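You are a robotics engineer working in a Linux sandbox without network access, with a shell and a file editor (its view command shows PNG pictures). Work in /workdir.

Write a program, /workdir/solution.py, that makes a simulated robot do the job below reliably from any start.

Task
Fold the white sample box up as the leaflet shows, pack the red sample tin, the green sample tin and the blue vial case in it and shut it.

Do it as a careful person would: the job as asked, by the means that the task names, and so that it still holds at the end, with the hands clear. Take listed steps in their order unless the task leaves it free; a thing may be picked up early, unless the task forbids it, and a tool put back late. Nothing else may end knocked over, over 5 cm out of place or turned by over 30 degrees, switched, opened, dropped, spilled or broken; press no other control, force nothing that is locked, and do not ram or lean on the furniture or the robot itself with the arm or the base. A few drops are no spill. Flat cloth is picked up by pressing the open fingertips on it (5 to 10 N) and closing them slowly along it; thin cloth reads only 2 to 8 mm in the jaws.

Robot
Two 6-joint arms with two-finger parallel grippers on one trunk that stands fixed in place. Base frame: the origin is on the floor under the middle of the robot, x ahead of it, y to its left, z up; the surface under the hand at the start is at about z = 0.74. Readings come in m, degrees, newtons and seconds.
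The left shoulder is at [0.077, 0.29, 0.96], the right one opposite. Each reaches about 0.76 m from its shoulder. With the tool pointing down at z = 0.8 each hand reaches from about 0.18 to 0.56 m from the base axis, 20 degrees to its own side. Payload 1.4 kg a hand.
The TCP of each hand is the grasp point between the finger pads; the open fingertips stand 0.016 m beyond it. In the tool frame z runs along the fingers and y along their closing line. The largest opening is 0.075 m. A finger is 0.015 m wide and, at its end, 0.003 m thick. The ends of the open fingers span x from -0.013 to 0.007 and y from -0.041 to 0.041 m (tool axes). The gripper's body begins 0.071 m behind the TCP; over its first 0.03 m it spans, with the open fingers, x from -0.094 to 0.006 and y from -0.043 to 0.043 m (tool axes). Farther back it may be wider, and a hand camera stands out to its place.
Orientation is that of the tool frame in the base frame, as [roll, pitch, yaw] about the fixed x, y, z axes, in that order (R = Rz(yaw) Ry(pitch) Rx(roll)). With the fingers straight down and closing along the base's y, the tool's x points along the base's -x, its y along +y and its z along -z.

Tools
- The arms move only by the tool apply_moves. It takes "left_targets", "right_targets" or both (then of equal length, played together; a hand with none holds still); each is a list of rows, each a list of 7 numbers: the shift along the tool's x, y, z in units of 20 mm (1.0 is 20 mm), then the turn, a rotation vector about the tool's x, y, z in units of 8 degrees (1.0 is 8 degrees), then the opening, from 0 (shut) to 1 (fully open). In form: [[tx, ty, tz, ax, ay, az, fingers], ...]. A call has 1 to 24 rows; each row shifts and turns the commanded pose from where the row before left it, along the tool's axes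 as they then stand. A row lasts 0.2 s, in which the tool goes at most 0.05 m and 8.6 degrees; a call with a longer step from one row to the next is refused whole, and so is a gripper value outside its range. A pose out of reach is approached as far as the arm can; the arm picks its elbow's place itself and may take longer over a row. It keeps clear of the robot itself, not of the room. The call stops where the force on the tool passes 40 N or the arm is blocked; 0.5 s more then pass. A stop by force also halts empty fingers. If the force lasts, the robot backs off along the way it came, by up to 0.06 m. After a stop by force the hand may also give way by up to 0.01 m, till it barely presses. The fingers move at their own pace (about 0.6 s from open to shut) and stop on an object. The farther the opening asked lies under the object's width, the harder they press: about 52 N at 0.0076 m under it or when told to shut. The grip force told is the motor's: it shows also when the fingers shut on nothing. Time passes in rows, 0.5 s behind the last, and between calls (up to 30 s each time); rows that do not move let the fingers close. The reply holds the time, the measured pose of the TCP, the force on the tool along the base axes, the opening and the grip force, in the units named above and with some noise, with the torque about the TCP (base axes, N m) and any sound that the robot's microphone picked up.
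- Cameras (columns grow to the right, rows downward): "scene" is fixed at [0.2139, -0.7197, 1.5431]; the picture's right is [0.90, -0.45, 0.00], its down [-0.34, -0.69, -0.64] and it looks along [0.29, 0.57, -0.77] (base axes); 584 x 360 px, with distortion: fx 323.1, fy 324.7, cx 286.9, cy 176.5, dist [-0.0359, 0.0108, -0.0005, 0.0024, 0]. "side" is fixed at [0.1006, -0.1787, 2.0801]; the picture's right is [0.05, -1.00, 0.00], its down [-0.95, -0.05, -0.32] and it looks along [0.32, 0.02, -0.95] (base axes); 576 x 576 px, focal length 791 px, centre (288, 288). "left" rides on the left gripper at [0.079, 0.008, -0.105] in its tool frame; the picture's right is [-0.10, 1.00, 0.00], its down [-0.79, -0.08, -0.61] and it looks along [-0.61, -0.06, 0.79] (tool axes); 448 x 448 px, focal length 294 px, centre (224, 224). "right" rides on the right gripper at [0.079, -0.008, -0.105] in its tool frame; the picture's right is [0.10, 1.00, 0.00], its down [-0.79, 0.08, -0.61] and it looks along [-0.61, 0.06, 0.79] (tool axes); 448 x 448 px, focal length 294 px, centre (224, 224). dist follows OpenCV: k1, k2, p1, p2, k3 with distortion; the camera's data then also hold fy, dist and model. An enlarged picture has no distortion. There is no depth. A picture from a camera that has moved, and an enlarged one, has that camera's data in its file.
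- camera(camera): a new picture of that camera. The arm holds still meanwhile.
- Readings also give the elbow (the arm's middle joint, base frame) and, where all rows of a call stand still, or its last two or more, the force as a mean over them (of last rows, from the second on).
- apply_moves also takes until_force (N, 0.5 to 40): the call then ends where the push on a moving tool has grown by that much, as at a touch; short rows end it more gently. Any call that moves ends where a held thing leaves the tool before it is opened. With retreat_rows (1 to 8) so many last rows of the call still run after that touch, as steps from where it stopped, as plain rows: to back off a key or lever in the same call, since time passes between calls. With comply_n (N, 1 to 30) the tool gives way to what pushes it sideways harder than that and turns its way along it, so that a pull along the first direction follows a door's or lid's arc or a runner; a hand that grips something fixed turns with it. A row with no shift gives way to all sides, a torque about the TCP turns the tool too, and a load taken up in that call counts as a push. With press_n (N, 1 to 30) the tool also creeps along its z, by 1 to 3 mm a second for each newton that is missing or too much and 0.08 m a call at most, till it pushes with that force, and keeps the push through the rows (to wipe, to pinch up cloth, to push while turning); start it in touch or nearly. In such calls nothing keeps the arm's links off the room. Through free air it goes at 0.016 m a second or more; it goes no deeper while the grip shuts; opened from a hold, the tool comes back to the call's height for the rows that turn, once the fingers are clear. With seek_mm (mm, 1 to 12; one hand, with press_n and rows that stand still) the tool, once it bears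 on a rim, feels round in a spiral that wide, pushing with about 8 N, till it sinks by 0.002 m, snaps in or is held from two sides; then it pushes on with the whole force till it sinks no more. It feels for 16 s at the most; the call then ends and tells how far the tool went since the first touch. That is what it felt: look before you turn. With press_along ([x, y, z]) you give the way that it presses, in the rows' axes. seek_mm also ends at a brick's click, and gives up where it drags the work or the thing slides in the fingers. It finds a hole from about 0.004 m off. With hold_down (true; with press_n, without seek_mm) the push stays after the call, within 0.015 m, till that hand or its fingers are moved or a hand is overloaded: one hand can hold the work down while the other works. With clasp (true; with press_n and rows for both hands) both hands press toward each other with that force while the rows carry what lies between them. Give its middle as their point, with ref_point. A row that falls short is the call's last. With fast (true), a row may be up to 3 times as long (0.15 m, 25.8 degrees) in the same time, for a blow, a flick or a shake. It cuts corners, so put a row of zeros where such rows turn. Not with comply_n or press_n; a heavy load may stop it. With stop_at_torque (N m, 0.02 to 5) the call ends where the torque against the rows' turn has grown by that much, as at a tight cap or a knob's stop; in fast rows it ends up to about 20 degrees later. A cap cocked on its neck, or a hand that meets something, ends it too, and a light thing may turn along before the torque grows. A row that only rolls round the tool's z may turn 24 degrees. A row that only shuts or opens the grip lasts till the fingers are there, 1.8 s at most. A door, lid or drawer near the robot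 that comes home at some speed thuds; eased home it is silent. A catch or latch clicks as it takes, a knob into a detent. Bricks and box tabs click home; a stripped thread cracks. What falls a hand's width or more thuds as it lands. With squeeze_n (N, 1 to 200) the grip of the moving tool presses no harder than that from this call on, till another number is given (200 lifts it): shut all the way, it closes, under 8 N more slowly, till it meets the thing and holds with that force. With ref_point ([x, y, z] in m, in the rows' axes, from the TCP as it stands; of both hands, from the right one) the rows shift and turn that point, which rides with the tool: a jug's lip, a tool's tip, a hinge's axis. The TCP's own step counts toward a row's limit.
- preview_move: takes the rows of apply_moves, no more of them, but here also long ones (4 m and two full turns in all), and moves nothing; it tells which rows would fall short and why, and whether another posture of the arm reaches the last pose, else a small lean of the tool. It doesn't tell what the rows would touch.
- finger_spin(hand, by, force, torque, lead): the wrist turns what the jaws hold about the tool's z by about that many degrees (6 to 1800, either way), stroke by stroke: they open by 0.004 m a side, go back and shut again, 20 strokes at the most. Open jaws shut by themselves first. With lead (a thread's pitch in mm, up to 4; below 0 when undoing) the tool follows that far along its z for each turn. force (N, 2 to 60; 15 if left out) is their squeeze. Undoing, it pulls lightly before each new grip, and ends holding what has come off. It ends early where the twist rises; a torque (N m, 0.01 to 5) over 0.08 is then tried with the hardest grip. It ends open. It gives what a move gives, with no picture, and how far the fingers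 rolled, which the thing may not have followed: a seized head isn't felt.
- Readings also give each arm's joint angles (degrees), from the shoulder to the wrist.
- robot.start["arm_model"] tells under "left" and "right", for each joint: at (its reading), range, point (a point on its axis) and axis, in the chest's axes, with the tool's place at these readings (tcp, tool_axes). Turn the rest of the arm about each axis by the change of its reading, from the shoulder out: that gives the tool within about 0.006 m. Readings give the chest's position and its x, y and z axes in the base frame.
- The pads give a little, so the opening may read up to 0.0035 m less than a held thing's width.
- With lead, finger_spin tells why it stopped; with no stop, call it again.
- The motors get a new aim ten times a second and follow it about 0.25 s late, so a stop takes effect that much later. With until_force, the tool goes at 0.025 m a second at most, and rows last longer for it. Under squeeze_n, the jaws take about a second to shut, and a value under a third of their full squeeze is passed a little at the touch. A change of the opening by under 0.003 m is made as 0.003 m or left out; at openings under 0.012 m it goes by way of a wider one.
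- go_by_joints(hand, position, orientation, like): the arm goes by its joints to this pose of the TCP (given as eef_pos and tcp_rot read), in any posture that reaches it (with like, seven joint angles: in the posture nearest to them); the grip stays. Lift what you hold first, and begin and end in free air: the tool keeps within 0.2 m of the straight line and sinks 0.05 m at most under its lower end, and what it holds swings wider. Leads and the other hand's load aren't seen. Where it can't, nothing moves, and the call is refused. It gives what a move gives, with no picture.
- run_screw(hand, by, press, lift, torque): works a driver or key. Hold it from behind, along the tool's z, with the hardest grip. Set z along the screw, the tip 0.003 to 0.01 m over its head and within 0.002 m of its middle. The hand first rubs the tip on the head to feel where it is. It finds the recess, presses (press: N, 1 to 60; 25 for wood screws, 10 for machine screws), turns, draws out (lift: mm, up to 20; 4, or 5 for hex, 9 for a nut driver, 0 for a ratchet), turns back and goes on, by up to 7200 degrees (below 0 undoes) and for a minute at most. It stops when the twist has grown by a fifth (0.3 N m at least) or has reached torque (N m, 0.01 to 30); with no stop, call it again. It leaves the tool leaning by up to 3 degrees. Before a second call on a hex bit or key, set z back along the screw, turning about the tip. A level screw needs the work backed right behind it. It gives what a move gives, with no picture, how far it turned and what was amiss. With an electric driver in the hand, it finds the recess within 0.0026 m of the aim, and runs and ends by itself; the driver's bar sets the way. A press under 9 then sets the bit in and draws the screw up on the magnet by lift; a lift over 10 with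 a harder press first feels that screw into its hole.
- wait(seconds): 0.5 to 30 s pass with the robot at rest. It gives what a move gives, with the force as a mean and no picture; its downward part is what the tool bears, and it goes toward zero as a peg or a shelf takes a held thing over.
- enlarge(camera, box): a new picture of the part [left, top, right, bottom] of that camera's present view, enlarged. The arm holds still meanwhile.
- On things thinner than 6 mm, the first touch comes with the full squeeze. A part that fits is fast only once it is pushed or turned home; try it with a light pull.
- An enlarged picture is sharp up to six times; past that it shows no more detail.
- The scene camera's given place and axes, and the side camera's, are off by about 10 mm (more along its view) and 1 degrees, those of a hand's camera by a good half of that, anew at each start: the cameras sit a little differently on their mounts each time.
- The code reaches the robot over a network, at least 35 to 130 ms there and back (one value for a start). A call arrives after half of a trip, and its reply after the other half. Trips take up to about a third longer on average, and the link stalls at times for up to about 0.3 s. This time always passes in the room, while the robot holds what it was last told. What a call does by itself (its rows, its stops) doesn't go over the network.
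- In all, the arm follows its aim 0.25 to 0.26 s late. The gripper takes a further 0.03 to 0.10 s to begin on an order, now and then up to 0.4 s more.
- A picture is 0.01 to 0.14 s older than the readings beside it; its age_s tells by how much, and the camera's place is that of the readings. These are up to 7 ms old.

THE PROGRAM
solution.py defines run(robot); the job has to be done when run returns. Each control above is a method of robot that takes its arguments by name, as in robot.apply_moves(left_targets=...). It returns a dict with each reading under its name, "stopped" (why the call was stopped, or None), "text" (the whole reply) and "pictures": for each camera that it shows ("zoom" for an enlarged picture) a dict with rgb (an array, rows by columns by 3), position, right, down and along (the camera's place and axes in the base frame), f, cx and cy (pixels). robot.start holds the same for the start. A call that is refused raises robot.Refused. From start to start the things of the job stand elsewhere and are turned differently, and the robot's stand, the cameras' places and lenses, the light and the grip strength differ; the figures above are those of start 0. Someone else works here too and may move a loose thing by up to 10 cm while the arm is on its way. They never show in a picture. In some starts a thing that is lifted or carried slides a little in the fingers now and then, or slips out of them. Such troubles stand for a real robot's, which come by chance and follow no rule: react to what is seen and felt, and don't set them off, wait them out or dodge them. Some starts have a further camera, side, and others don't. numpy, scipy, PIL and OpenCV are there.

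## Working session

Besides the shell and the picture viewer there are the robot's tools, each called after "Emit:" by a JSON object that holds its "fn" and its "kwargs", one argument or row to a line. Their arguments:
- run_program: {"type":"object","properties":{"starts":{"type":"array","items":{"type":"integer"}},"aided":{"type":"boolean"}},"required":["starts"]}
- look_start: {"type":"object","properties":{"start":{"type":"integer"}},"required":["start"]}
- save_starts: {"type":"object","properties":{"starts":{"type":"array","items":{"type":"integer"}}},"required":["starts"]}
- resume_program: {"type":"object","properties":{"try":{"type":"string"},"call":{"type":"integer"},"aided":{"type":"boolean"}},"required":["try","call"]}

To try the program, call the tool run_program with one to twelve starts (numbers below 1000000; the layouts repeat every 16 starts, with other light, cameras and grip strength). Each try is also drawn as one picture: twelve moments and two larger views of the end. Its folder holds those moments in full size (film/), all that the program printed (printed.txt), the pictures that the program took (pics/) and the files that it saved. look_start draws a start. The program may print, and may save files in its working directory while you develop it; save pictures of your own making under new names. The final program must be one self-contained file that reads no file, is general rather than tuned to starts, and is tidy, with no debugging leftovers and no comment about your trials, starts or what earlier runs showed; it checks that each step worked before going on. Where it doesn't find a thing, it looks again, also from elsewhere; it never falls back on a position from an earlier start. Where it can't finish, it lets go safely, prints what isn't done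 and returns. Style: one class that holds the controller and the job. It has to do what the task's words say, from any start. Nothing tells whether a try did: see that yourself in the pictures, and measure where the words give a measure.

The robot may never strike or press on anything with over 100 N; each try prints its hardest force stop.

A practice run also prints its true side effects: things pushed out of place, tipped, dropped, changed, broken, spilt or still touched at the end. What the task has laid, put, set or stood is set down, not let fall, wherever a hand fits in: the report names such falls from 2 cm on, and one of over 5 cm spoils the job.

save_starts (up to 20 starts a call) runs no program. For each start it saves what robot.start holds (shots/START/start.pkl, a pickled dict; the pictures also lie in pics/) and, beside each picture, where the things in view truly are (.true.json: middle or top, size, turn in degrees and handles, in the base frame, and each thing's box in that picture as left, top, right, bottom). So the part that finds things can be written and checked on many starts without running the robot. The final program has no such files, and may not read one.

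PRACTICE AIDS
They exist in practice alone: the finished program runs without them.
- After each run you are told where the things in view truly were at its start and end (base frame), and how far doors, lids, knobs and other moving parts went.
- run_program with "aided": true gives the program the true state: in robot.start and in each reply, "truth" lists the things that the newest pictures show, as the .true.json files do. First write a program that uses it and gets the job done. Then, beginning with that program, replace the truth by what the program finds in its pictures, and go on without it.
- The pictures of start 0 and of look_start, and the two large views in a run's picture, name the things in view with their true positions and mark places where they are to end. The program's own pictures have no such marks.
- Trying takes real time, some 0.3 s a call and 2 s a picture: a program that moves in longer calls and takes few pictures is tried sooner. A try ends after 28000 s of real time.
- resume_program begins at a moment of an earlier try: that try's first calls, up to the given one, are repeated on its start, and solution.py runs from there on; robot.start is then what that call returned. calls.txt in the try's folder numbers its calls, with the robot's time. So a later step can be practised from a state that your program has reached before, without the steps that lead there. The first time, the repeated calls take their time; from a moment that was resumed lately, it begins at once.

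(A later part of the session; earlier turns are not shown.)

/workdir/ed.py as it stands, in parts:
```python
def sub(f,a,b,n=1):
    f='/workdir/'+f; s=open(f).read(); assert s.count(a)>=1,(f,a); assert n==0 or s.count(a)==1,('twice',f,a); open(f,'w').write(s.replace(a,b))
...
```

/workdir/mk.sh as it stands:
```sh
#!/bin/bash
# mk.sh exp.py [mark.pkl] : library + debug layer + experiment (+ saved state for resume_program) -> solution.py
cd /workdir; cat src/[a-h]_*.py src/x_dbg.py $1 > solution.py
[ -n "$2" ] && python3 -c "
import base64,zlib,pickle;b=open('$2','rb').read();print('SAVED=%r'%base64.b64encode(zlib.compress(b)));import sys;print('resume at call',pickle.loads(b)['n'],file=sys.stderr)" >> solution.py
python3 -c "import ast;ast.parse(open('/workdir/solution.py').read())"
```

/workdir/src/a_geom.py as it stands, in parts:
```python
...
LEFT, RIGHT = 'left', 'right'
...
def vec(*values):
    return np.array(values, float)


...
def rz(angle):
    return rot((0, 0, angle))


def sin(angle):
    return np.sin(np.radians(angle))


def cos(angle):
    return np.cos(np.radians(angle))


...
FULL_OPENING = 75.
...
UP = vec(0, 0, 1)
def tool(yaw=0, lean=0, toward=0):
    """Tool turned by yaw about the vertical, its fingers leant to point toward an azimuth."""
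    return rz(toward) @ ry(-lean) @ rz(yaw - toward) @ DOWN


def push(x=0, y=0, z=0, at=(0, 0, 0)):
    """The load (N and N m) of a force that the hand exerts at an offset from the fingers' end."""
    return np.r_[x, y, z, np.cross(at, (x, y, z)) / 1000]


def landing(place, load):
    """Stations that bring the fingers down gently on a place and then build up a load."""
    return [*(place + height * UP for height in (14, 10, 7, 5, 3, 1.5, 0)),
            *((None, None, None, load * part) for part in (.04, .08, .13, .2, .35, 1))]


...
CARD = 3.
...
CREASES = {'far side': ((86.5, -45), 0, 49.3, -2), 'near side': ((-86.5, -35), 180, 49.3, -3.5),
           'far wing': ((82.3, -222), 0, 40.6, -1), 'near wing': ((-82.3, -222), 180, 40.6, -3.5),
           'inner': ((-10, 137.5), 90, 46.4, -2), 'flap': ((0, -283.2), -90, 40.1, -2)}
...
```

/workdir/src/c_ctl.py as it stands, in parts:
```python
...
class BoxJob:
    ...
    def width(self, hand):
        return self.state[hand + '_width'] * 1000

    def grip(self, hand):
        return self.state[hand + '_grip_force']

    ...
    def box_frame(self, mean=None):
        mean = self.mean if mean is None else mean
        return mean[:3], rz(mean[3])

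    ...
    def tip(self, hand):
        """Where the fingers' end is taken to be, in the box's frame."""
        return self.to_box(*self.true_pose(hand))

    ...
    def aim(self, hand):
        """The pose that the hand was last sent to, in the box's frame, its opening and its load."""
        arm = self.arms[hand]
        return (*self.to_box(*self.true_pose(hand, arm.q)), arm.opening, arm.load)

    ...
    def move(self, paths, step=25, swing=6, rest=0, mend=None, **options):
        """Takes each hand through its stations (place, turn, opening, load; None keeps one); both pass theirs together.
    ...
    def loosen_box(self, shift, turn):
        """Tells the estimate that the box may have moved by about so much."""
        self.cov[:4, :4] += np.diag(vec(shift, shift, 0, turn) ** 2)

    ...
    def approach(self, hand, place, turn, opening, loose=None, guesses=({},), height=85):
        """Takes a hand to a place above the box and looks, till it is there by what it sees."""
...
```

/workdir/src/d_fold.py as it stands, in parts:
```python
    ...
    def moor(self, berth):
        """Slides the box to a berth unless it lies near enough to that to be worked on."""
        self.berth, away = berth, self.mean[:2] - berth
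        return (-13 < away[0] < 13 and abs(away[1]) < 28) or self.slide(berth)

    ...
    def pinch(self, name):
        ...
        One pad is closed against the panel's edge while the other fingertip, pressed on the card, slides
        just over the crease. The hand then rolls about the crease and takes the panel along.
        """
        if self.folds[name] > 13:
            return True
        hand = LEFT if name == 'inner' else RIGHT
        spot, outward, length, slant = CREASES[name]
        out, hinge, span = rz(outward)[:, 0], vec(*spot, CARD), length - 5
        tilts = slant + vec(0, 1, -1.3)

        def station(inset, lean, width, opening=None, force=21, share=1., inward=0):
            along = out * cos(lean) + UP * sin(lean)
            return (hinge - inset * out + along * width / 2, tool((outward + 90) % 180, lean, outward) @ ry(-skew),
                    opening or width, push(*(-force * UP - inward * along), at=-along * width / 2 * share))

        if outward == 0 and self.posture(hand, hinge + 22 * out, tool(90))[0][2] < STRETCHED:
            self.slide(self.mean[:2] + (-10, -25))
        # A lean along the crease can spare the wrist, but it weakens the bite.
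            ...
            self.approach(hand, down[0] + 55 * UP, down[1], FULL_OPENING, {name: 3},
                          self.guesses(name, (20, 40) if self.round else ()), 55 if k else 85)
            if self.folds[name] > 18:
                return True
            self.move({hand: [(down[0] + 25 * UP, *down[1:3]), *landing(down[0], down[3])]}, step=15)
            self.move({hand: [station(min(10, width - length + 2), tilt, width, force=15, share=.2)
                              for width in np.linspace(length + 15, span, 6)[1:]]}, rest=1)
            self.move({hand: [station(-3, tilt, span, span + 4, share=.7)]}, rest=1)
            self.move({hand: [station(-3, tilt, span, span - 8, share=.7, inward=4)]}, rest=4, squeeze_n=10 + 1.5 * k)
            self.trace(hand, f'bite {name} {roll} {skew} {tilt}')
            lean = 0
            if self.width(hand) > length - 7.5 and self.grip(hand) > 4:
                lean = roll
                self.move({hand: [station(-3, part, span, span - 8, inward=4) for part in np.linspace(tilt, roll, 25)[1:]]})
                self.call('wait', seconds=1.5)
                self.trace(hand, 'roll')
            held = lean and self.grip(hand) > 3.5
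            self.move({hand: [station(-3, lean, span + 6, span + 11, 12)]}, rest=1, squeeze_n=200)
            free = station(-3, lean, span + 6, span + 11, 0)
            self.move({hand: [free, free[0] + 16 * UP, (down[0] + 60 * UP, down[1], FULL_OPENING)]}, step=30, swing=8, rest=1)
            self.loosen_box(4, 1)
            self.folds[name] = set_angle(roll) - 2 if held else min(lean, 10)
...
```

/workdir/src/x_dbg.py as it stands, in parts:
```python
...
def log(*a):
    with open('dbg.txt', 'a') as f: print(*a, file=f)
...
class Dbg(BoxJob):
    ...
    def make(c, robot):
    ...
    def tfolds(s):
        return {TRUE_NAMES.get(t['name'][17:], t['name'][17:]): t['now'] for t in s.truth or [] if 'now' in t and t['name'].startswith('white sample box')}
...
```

```bash
cd /workdir && cat > exp/w3.py <<'EOF'
def trial(s, name='far wing', tilt=-2, force=21, inward=4, squeeze=10, share=.7, close_force=15, close_share=.2, inset=-3, top=54, shift=0, pause=1):
    hand = RIGHT
    spot, outward, length, slant = CREASES[name]
    out, hinge, span = rz(outward)[:, 0], vec(*spot, CARD), length - 5

    def station(inset, lean, width, opening=None, force=force, share=1., inward=0):
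        along = out * cos(lean) + UP * sin(lean)
        return (hinge - inset * out + along * width / 2, tool((outward + 90) % 180, lean, outward),
                opening or width, push(*(-force * UP - inward * along), at=-along * width / 2 * share))
    line = []
    def say(tag):
        p, R = s.tip(hand); a = s.aim(hand); F = (vec(*s.state[hand+'_wrist_force'])@s.box_frame()[1])
        line.append(f"{tag} e{(p-a[0])@out:.0f},{(p-a[0])[2]:.0f} F{F@out:.0f},{F[2]:.0f} w{s.width(hand):.1f} g{s.grip(hand):.0f} f{s.tfolds().get(name):.0f}")
    down = station(10, tilt, length + 15, force=close_force, share=close_share)
    s.approach(hand, down[0] + 55 * UP, down[1], FULL_OPENING, {name: 3}, height=55)
    s.move({hand: [(down[0] + 25 * UP, *down[1:3]), *landing(down[0], down[3])]}, step=15)
    s.move({hand: [station(min(10, width - length + 2), tilt, width, force=close_force, share=close_share) for width in np.linspace(length + 15, span, 6)[1:]]}, rest=pause)
    s.move({hand: [station(inset, tilt, span, span + 4, share=share)]}, rest=1)
    s.move({hand: [station(inset + shift, tilt, span, span - 8, share=share, inward=inward)]}, rest=4, squeeze_n=squeeze); say('bite')
    a = np.linspace(tilt, top, 25)
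    for k in range(1, 25, 4):
        s.move({hand: [station(inset + shift, x, span, span - 8, inward=inward) for x in a[k:k+4]]}); say('')
    log('T', name, f'tilt {tilt} N {force} in {inward} sq {squeeze}:', ' |'.join(line))
    s.move({hand: [station(inset, top, span + 6, span + 11, 12)]}, rest=1, squeeze_n=200)
    free = station(inset, top, span + 6, span + 11, 0)
    s.move({hand: [free, free[0] + 16 * UP, (down[0] + 60 * UP, down[1], FULL_OPENING)]}, step=30, swing=8, rest=1)
    s.loosen_box(4, 1)


def run(robot):
    s = Dbg.make(robot)
    trial(s, tilt=-3, inward=0)
    trial(s, 'flap', tilt=-3, inward=0)
EOF
./mk.sh exp/w3.py runs/079_start108/mark_13.pkl
```

```text
resume at call 128
```

Emit:
{"fn": "resume_program", "kwargs": {
  "try": "079_start108",
  "call": 128,
  "aided": true
}}

```text
start 108: the program ran to its end; ended at 307 s after 28 calls; force stops 0; side effects: none; picture: runs/082_start108/film.png
truly, at the start (base frame, m): white sample box middle [0.407, -0.133, 0.741], turned 153.0 degrees; red sample tin middle [0.34, 0.133, 0.75], turned -117.0 degrees; white sample box inside top [0.407, -0.134, 0.743], turned 153.0 degrees; green sample tin middle [0.512, 0.163, 0.75], turned -84.0 degrees; blue vial case middle [0.514, 0.268, 0.75], turned -65.0 degrees; white sample box right side middle [0.308, -0.083, 0.741], turned to 0.0 degrees (shut 90.0, open 0.0); white sample box right back ear middle [0.261, -0.178, 0.741], turned to 0.0 degrees (shut 90.0, open 0.0); white sample box back wall middle [0.36, -0.228, 0.741], turned to -0.0 degrees (shut 90.0, open 0.0); white sample box right front ear middle [0.356, 0.013, 0.741], turned to -0.0 degrees (shut 90.0, open 0.0); white sample box front wall middle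 [0.455, -0.038, 0.741], turned to -0.0 degrees (shut 90.0, open 0.0); white sample box right lid wing middle [0.223, -0.276, 0.741], turned to 0.0 degrees (shut 90.0, open 0.0); white sample box wall top middle [0.467, -0.013, 0.741], turned to -0.0 degrees (shut 90.0, open 0.0); white sample box inner wall middle [0.48, 0.012, 0.741], turned to 0.0 degrees (shut 90.0, open 0.0); white sample box lid middle [0.315, -0.318, 0.741], turned to 0.0 degrees (shut 90.0, open 0.0); white sample box left side middle [0.507, -0.183, 0.741], turned to 0.0 degrees (shut 90.0, open 0.0); white sample box left back ear middle [0.46, -0.277, 0.741], turned to 0.0 degrees (shut 90.0, open 0.0)
truly, at the end (base frame, m): white sample box middle [0.398, -0.098, 0.742], turned -179.0 degrees; red sample tin middle [0.276, 0.248, 0.75], turned -123.0 degrees; white sample box inside top [0.398, -0.1, 0.743], turned -179.0 degrees; green sample tin middle [0.348, 0.247, 0.75], turned -105.0 degrees; blue vial case middle [0.514, 0.268, 0.75], turned -65.0 degrees; white sample box lid flap middle [0.405, -0.4, 0.749], turned to 20.9 degrees (shut 90.0, open 0.0); white sample box lid middle [0.403, -0.305, 0.741], turned to 0.0 degrees (shut 90.0, open 0.0); white sample box right lid wing middle [0.304, -0.311, 0.749], turned to 22.5 degrees (shut 90.0, open 0.0); white sample box left lid wing middle [0.504, -0.306, 0.742], turned to 0.2 degrees (shut 90.0, open 0.0); white sample box back wall middle [0.401, -0.204, 0.742], turned to -0.0 degrees (shut 90.0, open 0.0); white sample box right back ear middle [0.291, -0.206, 0.75], turned to 0.2 degrees (shut 90.0, open 0.0); white sample box left back ear middle [0.505, -0.195, 0.766], turned to -40.5 degrees (shut 90.0, open 0.0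); white sample box inner wall middle [0.394, 0.064, 0.742], turned to -0.0 degrees (shut 90.0, open 0.0); white sample box left side middle [0.485, -0.096, 0.766], turned to 89.4 degrees (shut 90.0, open 0.0); white sample box right side middle [0.289, -0.101, 0.75], turned to 20.7 degrees (shut 90.0, open 0.0); white sample box wall top middle [0.395, 0.036, 0.742], turned to -0.0 degrees (shut 90.0, open 0.0)
truly, parts that move: white sample box right side turns from 90 (shut) to 0 (open) degrees: 0 at the start, 0 to 20.8 on the way, 20.7 at the end; white sample box right back ear turns from 90 (shut) to 0 (open) degrees: 0 at the start, 0 to 0.3 on the way, 0.2 at the end; white sample box back wall turns from 90 (shut) to 0 (open) degrees: -0 at the start, -0.2 to -0 on the way, -0 at the end; white sample box right front ear turns from 90 (shut) to 0 (open) degrees: -0 at the start, -0 to 0.3 on the way, 0.3 at the end; white sample box front wall turns from 90 (shut) to 0 (open) degrees: -0 at the start, -0 to -0 on the way, -0 at the end; white sample box right lid wing turns from 90 (shut) to 0 (open) degrees: 0 at the start, 0 to 22.5 on the way, 22.5 at the end; white sample box wall top turns from 90 (shut) to 0 (open) degrees: -0 at the start, -0 to -0 on the way, -0 at the end; white sample box inner wall turns from 90 (shut) to 0 (open) degrees: 0 at the start, -0.1 to 0 on the way, -0 at the end
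```

```bash
cd /workdir && grep -v "look r ok" runs/082_start108/dbg.txt | cut -c1-330
```

```text
T far wing tilt -3 N 21 in 0 sq 10: bite e-5,-5 F2,23 w35.2 g8 f0 | e-6,-4 F2,18 w30.0 g0 f0 | e-8,-5 F1,16 w26.6 g0 f0 | e-8,-6 F2,11 w26.5 g0 f0 | e-8,-6 F2,9 w26.4 g0 f0 | e-8,-5 F-1,14 w26.2 g0 f0 | e-7,-5 F-1,12 w26.2 g0 f0
T flap tilt -3 N 21 in 0 sq 10: bite e0,-2 F-0,23 w36.7 g14 f0 | e-0,-2 F3,18 w36.6 g12 f9 | e-1,-2 F2,19 w36.5 g12 f18 | e-2,-1 F0,25 w36.5 g12 f28 | e-3,-1 F-0,24 w36.5 g12 f37 | e-3,-1 F1,25 w36.4 g12 f46 | e-5,-5 F1,23 w25.6 g0 f21
```

```bash
cd /workdir && python3 - <<'EOF'
s=open('exp/w3.py').read()
s=s.replace("""    a = np.linspace(tilt, top, 25)
    for k in range(1, 25, 4):
        s.move({hand: [station(inset + shift, x, span, span - 8, inward=inward) for x in a[k:k+4]]}); say('')
""","""    a = np.arange(tilt, top, 2.3)
    for k in range(1, len(a), 2):
        s.move({hand: [station(inset + shift, x, span, span - 8, inward=inward) for x in a[k:k+2]]}); say(''); lean = a[k]
        if s.grip(hand) < 2: break
    ok, top = s.grip(hand) > 2, lean
""").replace("    s.loosen_box(4, 1)\n","    s.loosen_box(4, 1)\n    return ok\n")
s=s[:s.index('def run(')]+'''def run(robot):
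    s = Dbg.make(robot)
    for k in [dict(tilt=-2.3, inward=4)] * 3 + [dict(tilt=-2.3, inward=0)] * 3:
        s.moor(s.berth)
        if trial(s, top=22, **k): break
'''
open('exp/w4.py','w').write(s)
EOF
./mk.sh exp/w4.py runs/079_start108/mark_13.pkl
```

```text
resume at call 128
```

Emit:
{"fn": "resume_program", "kwargs": {
  "try": "079_start108",
  "call": 128,
  "aided": true
}}

```text
start 108: the program ran to its end; ended at 330 s after 47 calls; force stops 0; side effects: none; picture: runs/083_start108/film.png
truly, at the start (base frame, m): white sample box middle [0.407, -0.133, 0.741], turned 153.0 degrees; red sample tin middle [0.34, 0.133, 0.75], turned -117.0 degrees; white sample box inside top [0.407, -0.134, 0.743], turned 153.0 degrees; green sample tin middle [0.512, 0.163, 0.75], turned -84.0 degrees; blue vial case middle [0.514, 0.268, 0.75], turned -65.0 degrees; white sample box right side middle [0.308, -0.083, 0.741], turned to 0.0 degrees (shut 90.0, open 0.0); white sample box right back ear middle [0.261, -0.178, 0.741], turned to 0.0 degrees (shut 90.0, open 0.0); white sample box back wall middle [0.36, -0.228, 0.741], turned to -0.0 degrees (shut 90.0, open 0.0); white sample box right front ear middle [0.356, 0.013, 0.741], turned to -0.0 degrees (shut 90.0, open 0.0); white sample box front wall middle [0.455, -0.038, 0.741], turned to -0.0 degrees (shut 90.0, open 0.0); white sample box right lid wing middle [0.223, -0.276, 0.741], turned to 0.0 degrees (shut 90.0, open 0.0); white sample box wall top middle [0.467, -0.013, 0.741], turned to -0.0 degrees (shut 90.0, open 0.0); white sample box inner wall middle [0.48, 0.012, 0.741], turned to 0.0 degrees (shut 90.0, open 0.0); white sample box lid middle [0.315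, -0.318, 0.741], turned to 0.0 degrees (shut 90.0, open 0.0); white sample box left side middle [0.507, -0.183, 0.741], turned to 0.0 degrees (shut 90.0, open 0.0); white sample box left back ear middle [0.46, -0.277, 0.741], turned to 0.0 degrees (shut 90.0, open 0.0)
truly, at the end (base frame, m): white sample box middle [0.393, -0.097, 0.742], turned 180.0 degrees; red sample tin middle [0.276, 0.248, 0.75], turned -123.0 degrees; white sample box inside top [0.393, -0.099, 0.743], turned 180.0 degrees; green sample tin middle [0.348, 0.247, 0.75], turned -105.0 degrees; blue vial case middle [0.514, 0.268, 0.75], turned -65.0 degrees; white sample box left lid wing middle [0.493, -0.308, 0.743], turned to 5.6 degrees (shut 90.0, open 0.0); white sample box lid middle [0.392, -0.304, 0.741], turned to 0.1 degrees (shut 90.0, open 0.0); white sample box left back ear middle [0.497, -0.197, 0.766], turned to -40.4 degrees (shut 90.0, open 0.0); white sample box lid flap middle [0.391, -0.401, 0.742], turned to 0.7 degrees (shut 90.0, open 0.0); white sample box back wall middle [0.393, -0.203, 0.742], turned to -0.1 degrees (shut 90.0, open 0.0); white sample box right lid wing middle [0.292, -0.307, 0.749], turned to 22.5 degrees (shut 90.0, open 0.0); white sample box left side middle [0.48, -0.098, 0.766], turned to 89.3 degrees (shut 90.0, open 0.0); white sample box right back ear middle [0.283, -0.202, 0.75], turned to 0.1 degrees (shut 90.0, open 0.0); box leaflet middle [0.717, -0.125, 0.873], turned -98.0 degrees; white sample box inner wall middle [0.394, 0.065, 0.742], turned to -0.0 degrees (shut 90.0, open 0.0); white sample box right side middle [0.284, -0.096, 0.75], turned to 20.7 degrees (shut 90.0, open 0.0)
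truly, parts that move: white sample box right side turns from 90 (shut) to 0 (open) degrees: 0 at the start, 0 to 20.8 on the way, 20.7 at the end; white sample box right back ear turns from 90 (shut) to 0 (open) degrees: 0 at the start, 0 to 0.3 on the way, 0.1 at the end; white sample box back wall turns from 90 (shut) to 0 (open) degrees: -0 at the start, -0.2 to -0 on the way, -0.1 at the end; white sample box right front ear turns from 90 (shut) to 0 (open) degrees: -0 at the start, -0 to 0.3 on the way, 0.3 at the end; white sample box front wall turns from 90 (shut) to 0 (open) degrees: -0 at the start, -0 to -0 on the way, -0 at the end; white sample box right lid wing turns from 90 (shut) to 0 (open) degrees: 0 at the start, 0 to 22.5 on the way, 22.5 at the end; white sample box wall top turns from 90 (shut) to 0 (open) degrees: -0 at the start, -0 to -0 on the way, -0 at the end; white sample box inner wall turns from 90 (shut) to 0 (open) degrees: 0 at the start, -0.1 to 0 on the way, -0 at the end
```

```bash
cd /workdir && grep -v "look r ok" runs/083_start108/dbg.txt | cut -c1-330
```

```text
T far wing tilt -2.3 N 21 in 4 sq 10: bite e-10,-5 F6,23 w36.6 g13 f0 | e-6,-4 F5,14 w36.6 g12 f6 | e-6,-3 F5,13 w36.6 g12 f10 | e-7,-4 F4,12 w33.5 g0 f0
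T far wing tilt -2.3 N 21 in 4 sq 10: bite e-10,-5 F6,22 w37.3 g10 f0 | e-7,-4 F6,16 w37.3 g11 f6 | e-7,-3 F4,14 w37.3 g10 f10 | e-7,-3 F5,12 w37.1 g9 f14 | e-10,-5 F3,10 w28.2 g0 f0
T far wing tilt -2.3 N 21 in 4 sq 10: bite e-10,-5 F3,23 w36.7 g11 f0 | e-6,-4 F5,16 w36.7 g10 f5 | e-6,-3 F5,14 w36.7 g11 f10 | e-7,-4 F4,12 w34.1 g0 f0
T far wing tilt -2.3 N 21 in 0 sq 10: bite e-5,-4 F1,23 w37.9 g10 f1 | e-4,-3 F3,18 w37.9 g10 f7 | e-4,-4 F3,18 w37.9 g10 f11 | e-5,-3 F3,18 w37.9 g10 f16 | e-5,-3 F2,16 w37.8 g10 f20 | e-6,-3 F1,16 w37.8 g10 f24
```

```bash
cd /workdir && cat ed.py && python3 - <<'EOF'
from ed import *
sub('src/d_fold.py', """        tilts = slant + vec(0, 1, -1.3)
""", """        tilts, tug = slant + vec(0, 1, -1), 4 * (outward != 0)     # at the far panels the arm has no force to spare for a tug
""")
sub('src/d_fold.py', "share=.7, inward=4)", "share=.7, inward=tug)")
sub('src/d_fold.py', "span - 8, inward=4) for", "span - 8, inward=tug) for")
sub('src/a_geom.py', "0, 40.6, -1)", "0, 40.6, -2.3)")
EOF
cat src/e_lid.py; grep -n "raise the lid" -A22 runs/079_start101/dbg.txt | cut -c1-260 | head -44
```

```text
def sub(f,a,b,n=1):
    f='/workdir/'+f; s=open(f).read(); assert s.count(a)>=1,(f,a); assert n==0 or s.count(a)==1,('twice',f,a); open(f,'w').write(s.replace(a,b))
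def between(f,a,b,new):
    f='/workdir/'+f; s=open(f).read(); i=s.index(a); j=s.index(b,i) if b else len(s); open(f,'w').write(s[:i]+new+s[j:])

    # ------------------------------------------------------------ the lid

    @staticmethod
    def on_lid(name, distance, back, lid, flap=0):
        """A point on the outer face of the lid or its flap, that far from the crease, and the face's inward normal."""
        turn, shift = panel_frames({'back': back, 'lid': lid, 'flap': flap})[name]
        return turn @ vec(0, PANELS[name][1][1] - distance, 0) + shift, turn[:, 2]

    def lift_lid(self, peak=57):
        """Takes the upright flap by its faces and lifts the lid and the back wall about the base's crease."""
        def station(back, opening, force=0, distance=19):
            fold = min(flap, 112 - back)
            place, inward = self.on_lid('flap', distance, back, 0, fold)
            return place + CARD / 2 * inward, tool(0, 90 - fold - back, 90), opening, push(*(force * rx(-back) @ vec(0, -3, 1)))

        if self.folds['back'] + self.folds['lid'] > 11:
            return True
        self.hold(LEFT, (0, 5), tool(0, 30, -70))
        flap = self.folds['flap']
        self.approach(RIGHT, *station(0, 40, distance=75)[:3], {'flap': 3})
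        flap = self.folds['flap']
        self.move({RIGHT: [station(0, 40, distance=30), station(0, 40), station(0, 14)]}, step=12, rest=1)
        self.clench(RIGHT, 0, 20)
        self.trace(RIGHT, 'flap held')
        rest = 0
        if self.width(RIGHT) > 1.8:
            rest = set_angle(peak) + 2
            self.move({RIGHT: [station(back, 0, 1) for back in np.linspace(0, peak, 13)[1:]]}, rest=8)
            self.trace(RIGHT, 'lifted')
            self.move({RIGHT: [station(back, 0) for back in np.linspace(peak, rest, 6)[1:]]})
        self.move({RIGHT: [station(rest, 30), (), station(rest, 30, distance=80)]}, rest=1, squeeze_n=200)
        self.folds['back'] = max(rest - 12, 0)
        return self.gauge(RIGHT, 'back', (0, 18), lid=2, flap=3) + self.folds['lid'] > 11

    def raise_lid(self):
        """Pushes the lifted lid over the upright from behind, sets both its creases and eases it back."""
        def station(angle, force=0, gap=0):
            place, inward = self.on_lid('lid', 130, min(angle, 90), max(angle - 90, 0))
            return place - (3 + gap + 20 * sin(max(53 - angle, 0))) * inward, tool(0, 50, 80), 0, push(*(force * inward))

        if not self.lift_lid():
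            return False
        self.hold(LEFT, (0, 5), tool(0, 30, -70))
        rest = self.folds['back'] + self.folds['lid']
        start = station(rest, gap=12)
        self.travel(RIGHT, start[0] + (0, -60, 30), *start[1:3], height=130 + rest)
        self.move({RIGHT: [start[0] + (0, -35, 5), start, *(station(angle, .8) for angle in np.linspace(rest, 120, 18))]})
        self.call('wait', seconds=4)
        self.trace(RIGHT, 'peak')
        self.move({RIGHT: [*(station(angle) for angle in np.linspace(114, 48, 10)), station(48)[0] + (0, -50, 0),
                           (BEHIND_LID, tool(0, 45, 90), FULL_OPENING)]}, rest=1)
        self.folds.update(back=43, lid=12)
        self.view_lid(({'back': 5, 'lid': 0}, {'back': 23, 'lid': 3}))
        return self.folds['back'] > 30

    def view_lid(self, guesses):
        """Measures how the back wall and the lid stand: as believed, or as in one of the guesses. True if the box is shut."""
        self.lift_off(LEFT)
        self.approach(LEFT, *OVERVIEW, {'back': 3, 'lid': 3, 'flap': 3}, [{}, *guesses])
        return self.folds['back'] > 80 and self.folds['back'] + self.folds['lid'] > 174

    def swing_lid(self):
        """The right hand's open jaws bring the lid over till one fingertip is on it and the other behind the back wall."""
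        def jaws(back, lid, force, gap=0):
            place, inward = self.on_lid('lid', 57, back, lid)
            place = place - (0, gap, 0) - FULL_OPENING / 2 * vec(0, cos(45), sin(45))
            return vec(*place[:2], max(place[2], 38)), tool(0, 45, 90), FULL_OPENING, push(*(force * inward))

        def stop(force, gap=0):
            return vec(0, 85 + gap, 28), tool(0, 45, -90), 0, push(y=-force)

        self.approach(LEFT, stop(0, 15)[0] + 60 * UP, *stop(0)[1:3])
        back, lid = self.folds['back'], self.folds['lid']
        start = jaws(back, lid, 0, 32)
        self.move({RIGHT: [(vec(0, *self.aim(RIGHT)[0][1:]), *start[1:3])]})
        self.move({LEFT: [stop(0, 15), stop(0, 5), stop(0)], RIGHT: [start[0] + (0, -40, 15), start[0] + (0, -15, 0), start]}, rest=1)
        self.trace(RIGHT, 'behind')
        for way in ([(fold, lid, 1.5) for fold in np.linspace(back, 90, 8)], [(90, fold, 2) for fold in np.linspace(lid, 62, 8)]):
            stations = [jaws(*pose) for pose in way]
            self.move({RIGHT: stations, LEFT: [stop(station[3][1] / 2) for station in stations]}, step=10, rest=1)
            self.trace(RIGHT, 'over')
        self.move({RIGHT: [self.aim(RIGHT)[0] + (0, 4, 0)]}, rest=1)
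        self.folds.update({'back': 90, 'lid': 60, 'far back ear': 91, 'near back ear': 91})
        self.move({LEFT: [stop(0, 30), vec(0, 125, 135)]}, rest=1)
        self.loosen_box(4, 1.5)
        fit = self.look(LEFT, {'lid': 5, 'flap': 4}, [{'lid': fold} for fold in (60, 48, 72, 36)])
        return fit.good and 42 < self.folds['lid'] < 72

    def tuck_flap(self):
        """The left hand takes the lid's front corner between its fingertips, bends the flap in and leads it into the box."""
        rest, lid = self.folds['flap'], self.folds['lid']
        backing = self.aim(RIGHT)[3]

        def corner(fold, flap, gap=0):
            upper, down = self.on_lid('lid', 122, 90, fold)
            lower, inward = self.on_lid('flap', 24, 90, fold, flap)
            span = lower - upper - gap / 2 * inward
            return (upper + span / 2 - gap * down, tool(0, max(np.degrees(np.arctan2(-span[2], span[1])), -6), -90), norm(span),
                    push(*(.11 * max(flap - rest, 0) * inward + (gap == 0) * down)))

        first, middle = corner(lid, rest, 16), max(lid, 65)
        self.move({LEFT: [self.aim(LEFT)[0] + 30 * UP, (first[0] + (0, 10, 20), *first[1:3]), first, corner(lid, rest, 7)]},
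                  step=15, rest=1)
        self.trace(LEFT, 'near')
        for way in ([(lid, rest), ((lid + middle) / 2, rest + 5), (middle, rest + 10)],
                    [(middle, flap) for flap in np.linspace(rest + 15, 110, 5)],
                    [(fold, 110) for fold in (70, 73, 76)], [(78, 110), (80, 107), (82, 102)]):
            stations = [corner(*pose) for pose in way]
            self.move({LEFT: stations, RIGHT: [(None, None, None, backing + push(y=-station[3][1])) for station in stations]},
                      step=8, rest=1)
            self.trace(LEFT, 'tuck')
        upper = self.on_lid('lid', 122, 90, 82)[0]
        self.move({LEFT: [(upper + (0, 18, 0), tool(0), 36, push(z=-1))], RIGHT: [(None, None, None, backing)]}, rest=1)
        self.trace(LEFT, 'above')
        # One fingertip comes to rest on the front wall's ridge, so the other leaves the lid flush with it.
        self.move({LEFT: [(vec(0, 58, height), tool(0), 36, push(z=-force)) for height, force in ((66, 1), (59, 2), (53, 3), (51, 6))]},
                  step=8, rest=1)
        self.trace(LEFT, 'pressed')
        self.move({RIGHT: [(self.aim(RIGHT)[0] + (0, -60, 30), None, None, push()), BEHIND_LID]})
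        self.call('wait', seconds=3)
        self.trace(LEFT, 'pressed')
        self.move({LEFT: [(None, None, None, push()), vec(0, 70, 90)]})
        self.call('wait', seconds=3)

    def shut_lid(self):
        """Shuts the lid with its wings and flap inside, and sees that it stays so."""
        flap = min(self.folds['flap'], 76)
        sprung = [{'back': back, 'lid': lid, 'flap': flap}
                  for back, lid in ((86, 80), (85, 66), (75, 52), (60, 42), (54, 28), (43, 11))]
        if self.round:
            self.park(RIGHT)
        if self.view_lid(sprung if self.round else [{'back': 32}]):
            return True
        if not self.swing_lid():
            return False
        self.tuck_flap()
        self.loosen_box(5, 2)
        self.folds.update(back=88, lid=92, flap=86)
        return self.view_lid(sprung)
256:== 394 t=784 raise the lid fbe=92 fw=94 flap=68 nbe=93 nw=96 | d [-2.4 6.2 -0.2 0.5] t0
257-398 look l ok 105 - 112 dp [-1.4 -1.5  0.5] dr [ 0.  -0.2  0.4] 
258-401 look r ok 44 - 28 dp [0.  0.3 0.2] dr [ 0.2 -0.  -0.1] flap=69(0, 0)
259-403 flap held r [  -5.6 -288.2   16.5] e [-5.6  1.8 -2.8] r [0.4 0.6 0.2] F [-2.5 -0.8  2.8] w 2.5 g 19 fbe=92 flap=68 nbe=93 nw=95 | d [-4.5 5.3 -1.2 0.9] t0
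260-404 lifted r [  -3.4 -183.8  187.9] e [-3.4  0.5 -0.3] r [-0.   0.7  0.6] F [-4.  -1.8 -4.6] w 2.5 g 19 back=50 fbe=92 flap=51 lid=11 nbe=93 | d [-3.5 5.3 -1.2 0.9] t0
261-407 look r ok 88 - 59 dp [0.6 1.  0.9] dr [ 0.3 -0.3 -0.4] back=-5(1, 11) lid=-1(0, 0) flap=70(31, 11)
262:== 407 t=815 raise the lid back=16 fbe=92 flap=68 lid=-1 nbe=93 | d [-3.6 5.5 -1.3 0.8] t0
263-409 look r BAD 26 - 48 dp [-0.1 -0.  -0.1] dr [-0.  0.  0.] flap=70(0, 0)
264-== 409 t=818 MISHAP the box is not where it was back=16 fbe=92 flap=68 lid=-1 nbe=93 | d [-3.6 5.5 -1.3 0.8] t0
265-418 look l ok 158 - 125 dp [ 4.4 -1.4 -0.5] dr [ 0.1 -0.3 -0.5] back=-1(0, 0) lid=3(0, 0) flap=70(35, 17)
266:== 418 t=829 raise the lid fbe=92 fw=94 flap=68 lid=-1 nw=95 | d [-0.8 3.7 -1.3 0.3] t0
267-420 look l ok 86 - 123 dp [-1.7  0.8 -1. ] dr [ 0.2  0.2 -0.1] 
268-423 look r BAD 25 - 48 dp [-0.1 -0.  -0. ] dr [-0.  0.  0.] flap=70(0, 0)
269-== 423 t=845 MISHAP the box is not where it was back=16 fbe=92 flap=68 lid=-1 nbe=93 | d [-1.3 3.7 -1.3 0.3] t0
270-432 look l ok 169 - 115 dp [ 2.  -0.4 -0.2] dr [ 0.  -0.2 -0.2] back=-0(0, 0) lid=3(0, 0) flap=70(35, 17)
271:== 432 t=856 raise the lid fbe=92 fw=94 flap=68 nw=95 | d [ 0.  3.1 -1.3 0.2] t0
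272-434 look l ok 86 - 124 dp [-1.8  0.9 -1. ] dr [0.2 0.2 0. ] 
273-437 look r BAD 26 - 53 dp [-0.1 -0.  -0. ] dr [-0.  0.  0.] flap=70(0, 3)
274-== 437 t=872 MISHAP the box is not where it was back=16 fbe=92 flap=68 nbe=93 | d [-0.8 3.3 -1.2 0.2] t0
275-446 look l ok 175 - 109 dp [ 1.1  0.1 -0.3] dr [ 0.1 -0.2 -0. ] back=-0(0, 0) lid=4(0, 0) flap=70(35, 17)
276:== 446 t=883 raise the lid fw=94 flap=68 nbe=93 nw=95 | d [-0.1 3.1 -1.2 0.3] t0
277-448 look l ok 85 - 126 dp [-1.6  1.2 -0.7] dr [0.1 0.2 0. ] 
278-451 look r BAD 26 - 77 dp [-0.1 -0.  -0. ] dr [-0.  0.  0.] flap=70(0, 31)
279-== 451 t=896 MISHAP the box is not where it was back=17 fbe=92 flap=68 nbe=93 | d [-0.7 3.4 -1.2 0.3] t0
280-460 look l ok 163 - 121 dp [ 1.  -0.8 -0.2] dr [ 0.  -0.2 -0.2] back=-0(0, 0) lid=4(0, 0) flap=70(35, 17)
281:== 460 t=907 raise the lid fbe=92 fw=94 flap=68 nw=95 | d [-0.3 2.6 -1.2 0.1] t0
282-462 look l ok 92 - 115 dp [-0.6  1.6 -0.4] dr [0.1 0.3 0.3] 
283-465 look r BAD 20 - 89 dp [-0.1 -0.  -0. ] dr [-0.  0.  0.] flap=70(0, 36)
284-== 465 t=923 MISHAP the box is not where it was back=17 fbe=92 flap=68 nbe=93 | d [-0.1 3.2 -1.2 0.2] t0
285-474 look l ok 172 - 111 dp [ 0.7 -0.2 -0.3] dr [ 0.  -0.2 -0.2] back=-0(0, 0) lid=4(0, 0) flap=70(35, 17)
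```

```bash
cd /workdir && cat mont.py | head -20; cat rl.py; python3 mont.py v/a.png 2 760 runs/079_start101/fit401.jpg runs/079_start101/fit407.jpg runs/079_start101/fit409.jpg runs/079_start101/fit418.jpg
```

```text
import sys
from PIL import Image, ImageDraw
out=sys.argv[1]; cols=int(sys.argv[2]); w=int(sys.argv[3]); fs=sys.argv[4:]
ims=[Image.open(f).convert('RGB') for f in fs]
ims=[i.resize((w,int(i.height*w/i.width)),Image.LANCZOS) for i in ims]
h=max(i.height for i in ims)
M=Image.new('RGB',(w*cols,h*((len(ims)+cols-1)//cols)))
for k,i in enumerate(ims):
    ImageDraw.Draw(i).text((3,3),fs[k].split('/')[-1],fill=(255,255,0))
    M.paste(i,(k%cols*w,k//cols*h))
M.save(out)
"re-run saved looks: from rl import *; s,f=relook('075_start10',362)"
exec(open('/workdir/off.py').read())
import re as _re
def saved(run,n):
    h,loose,guesses,d,state=pickle.load(open(f'runs/{run}/look{n:03d}.pkl','rb'))
    s=BoxJob.__new__(BoxJob); s.__dict__.update(d); s.state=state
    P=loadpic(f'runs/{run}/pics/{picfor(run,n)}'); s.call=lambda c,**k:{'pictures':{h:P}}
    return s,h,loose,guesses
def relook(run,n,**k):
    s,h,loose,guesses=saved(run,n); p0=s.tip(h)[0]; f=s.look(h,loose,guesses,**k); f.dp=s.tip(h)[0]-p0; f.loose=loose or {}
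    return s,f
def draw(f,mask=False):
    im=np.ascontiguousarray(f.view.rgb[...,::-1]).copy()
    if mask: im[f.view.dark>0]=(im[f.view.dark>0]*.6+(70,0,0)).astype(np.uint8)
    im=cv2.resize(im,None,fx=2,fy=2,interpolation=cv2.INTER_CUBIC)
    for pts,col,r in ((f.found.expected,(0,0,255),6),(f.found.pixels,(0,255,0),4)):
        for u in pts: cv2.circle(im,tuple(int(round(a)) for a in ((u+.5)*2-.5)*4),r,col,-1,cv2.LINE_AA,2)
    return im
```

View /workdir/v/a.png

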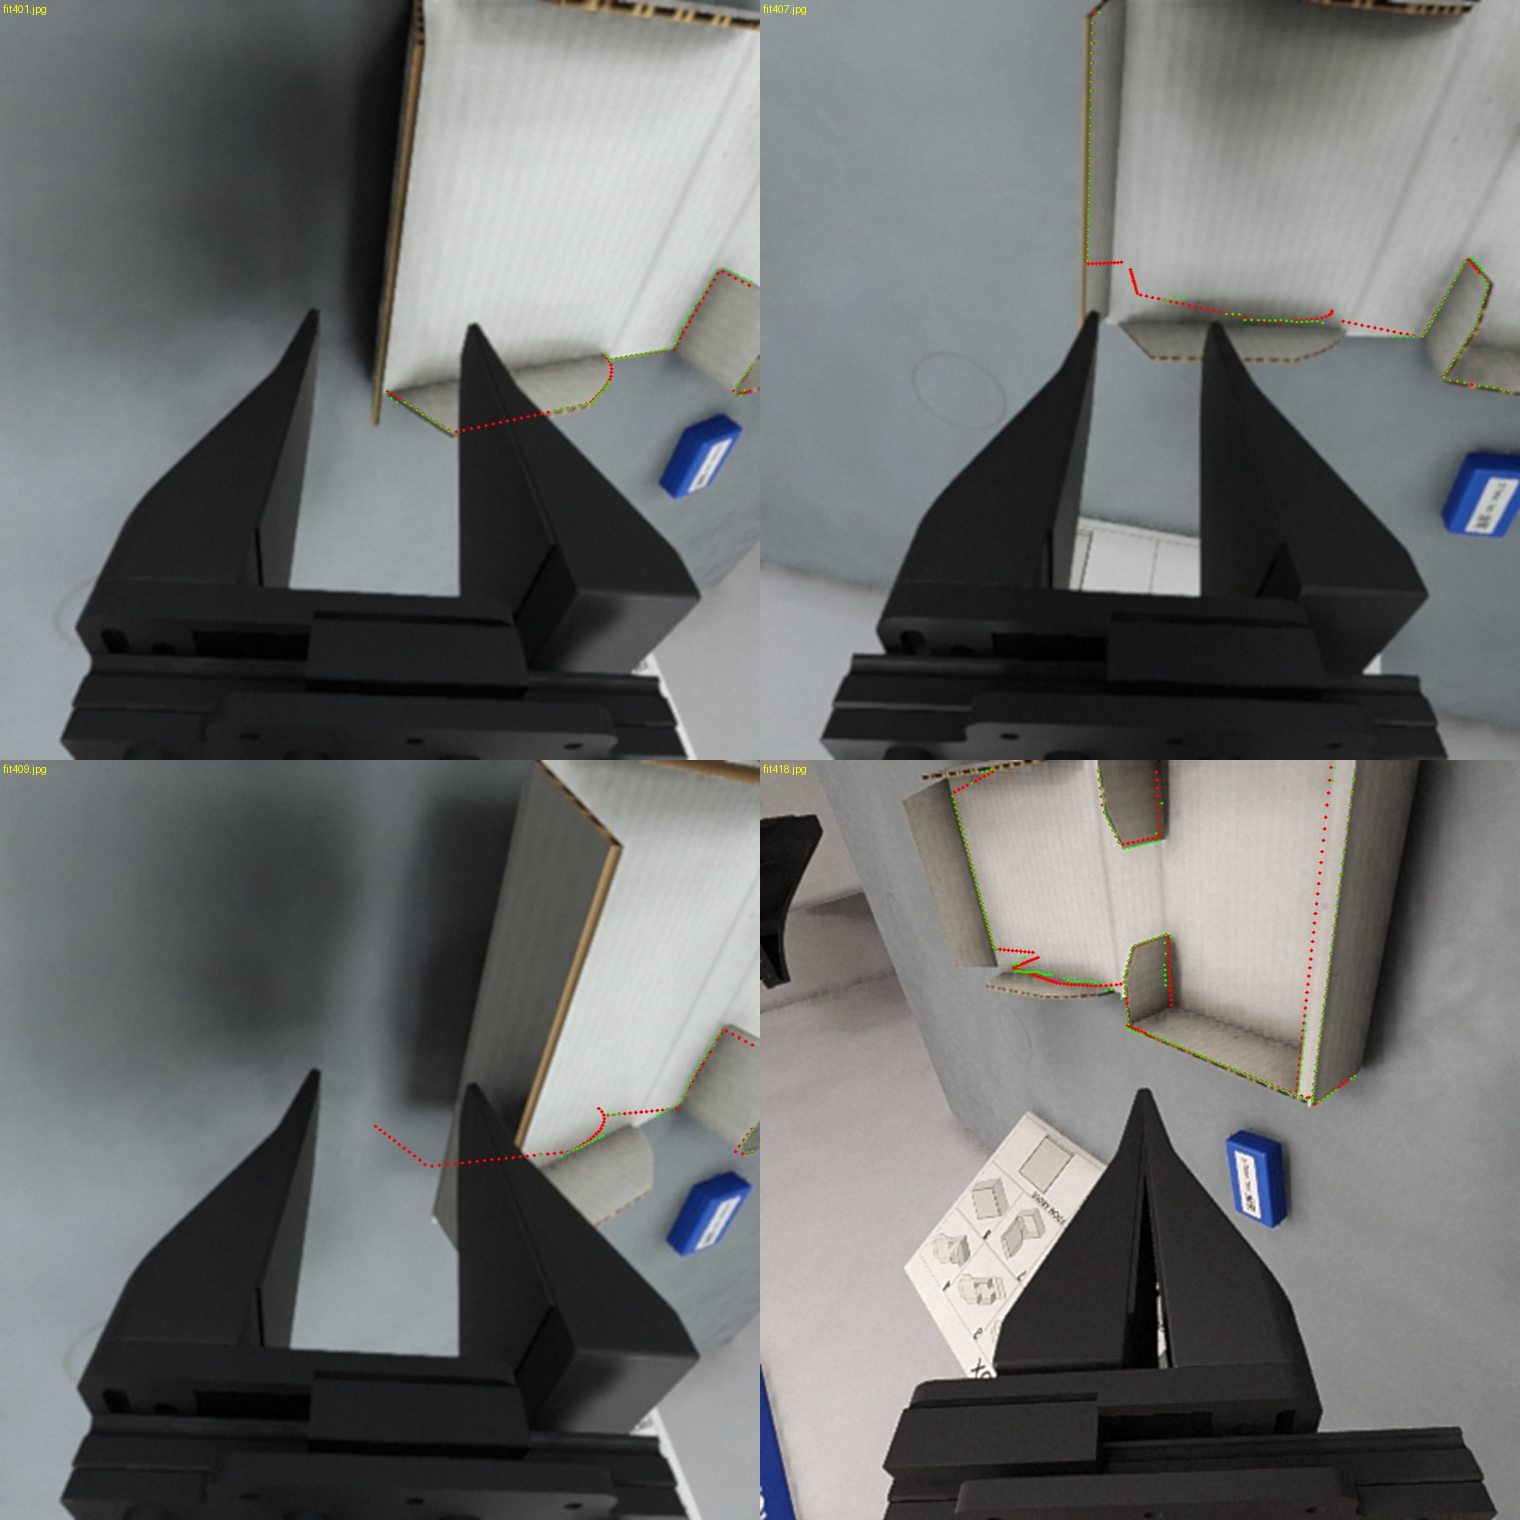

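```bash
cd /workdir && sed -n '/^def visible_edges/,/^def find_tip/p' src/b_vision.py | head -120; grep -n "^def " src/b_vision.py src/a_geom.py
```

```text
src/b_vision.py:5:def make_view(picture):
src/b_vision.py:17:def project(view, points):
src/b_vision.py:30:def sample(image, pixels, order=1):
src/b_vision.py:34:def find_tip(view, mount, opening, side):
src/b_vision.py:57:def find_eye(sightings, mount):
src/b_vision.py:64:def edge_points(frames, eye, index, face=None):
src/b_vision.py:78:def hidden(frames, eye, points, owner):
src/b_vision.py:90:def match_edges(view, folds, turn, eye, reach):
src/b_vision.py:125:def fit_edges(view, model, reaches, x):
src/b_vision.py:150:def support(fit, name):
src/b_vision.py:155:def own_shape(view, eye, turn, opening):
src/b_vision.py:180:def flat(points, height=0.):
src/b_vision.py:184:def plan_view(view):
src/b_vision.py:193:def find_blank(view):
src/b_vision.py:211:def find_table_edge(view, blank):
src/b_vision.py:224:def find_item(view, name, turn, eye):
src/a_geom.py:23:def vec(*values):
src/a_geom.py:27:def rot(vector):
src/a_geom.py:32:def rotvec(matrix):
src/a_geom.py:37:def rx(angle):
src/a_geom.py:41:def ry(angle):
src/a_geom.py:45:def rz(angle):
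src/a_geom.py:49:def sin(angle):
src/a_geom.py:53:def cos(angle):
src/a_geom.py:57:def norm(vector):
src/a_geom.py:74:def tool(yaw=0, lean=0, toward=0):
src/a_geom.py:79:def push(x=0, y=0, z=0, at=(0, 0, 0)):
src/a_geom.py:84:def landing(place, load):
src/a_geom.py:90:def make_chain(model, chest):
src/a_geom.py:99:def forward(chain, q):
src/a_geom.py:110:def inverse(chain, tcp, turn, q, slack=0):
src/a_geom.py:124:def gravity_torques(chain, q):
src/a_geom.py:138:def set_angle(peak):
src/a_geom.py:143:def mirrored(half):
src/a_geom.py:147:def make_panels():
src/a_geom.py:186:def panel_frames(folds):
src/a_geom.py:197:def winding(outline):
src/a_geom.py:202:def make_samples(gap=4.):
src/a_geom.py:223:def inside(hull, points):
```

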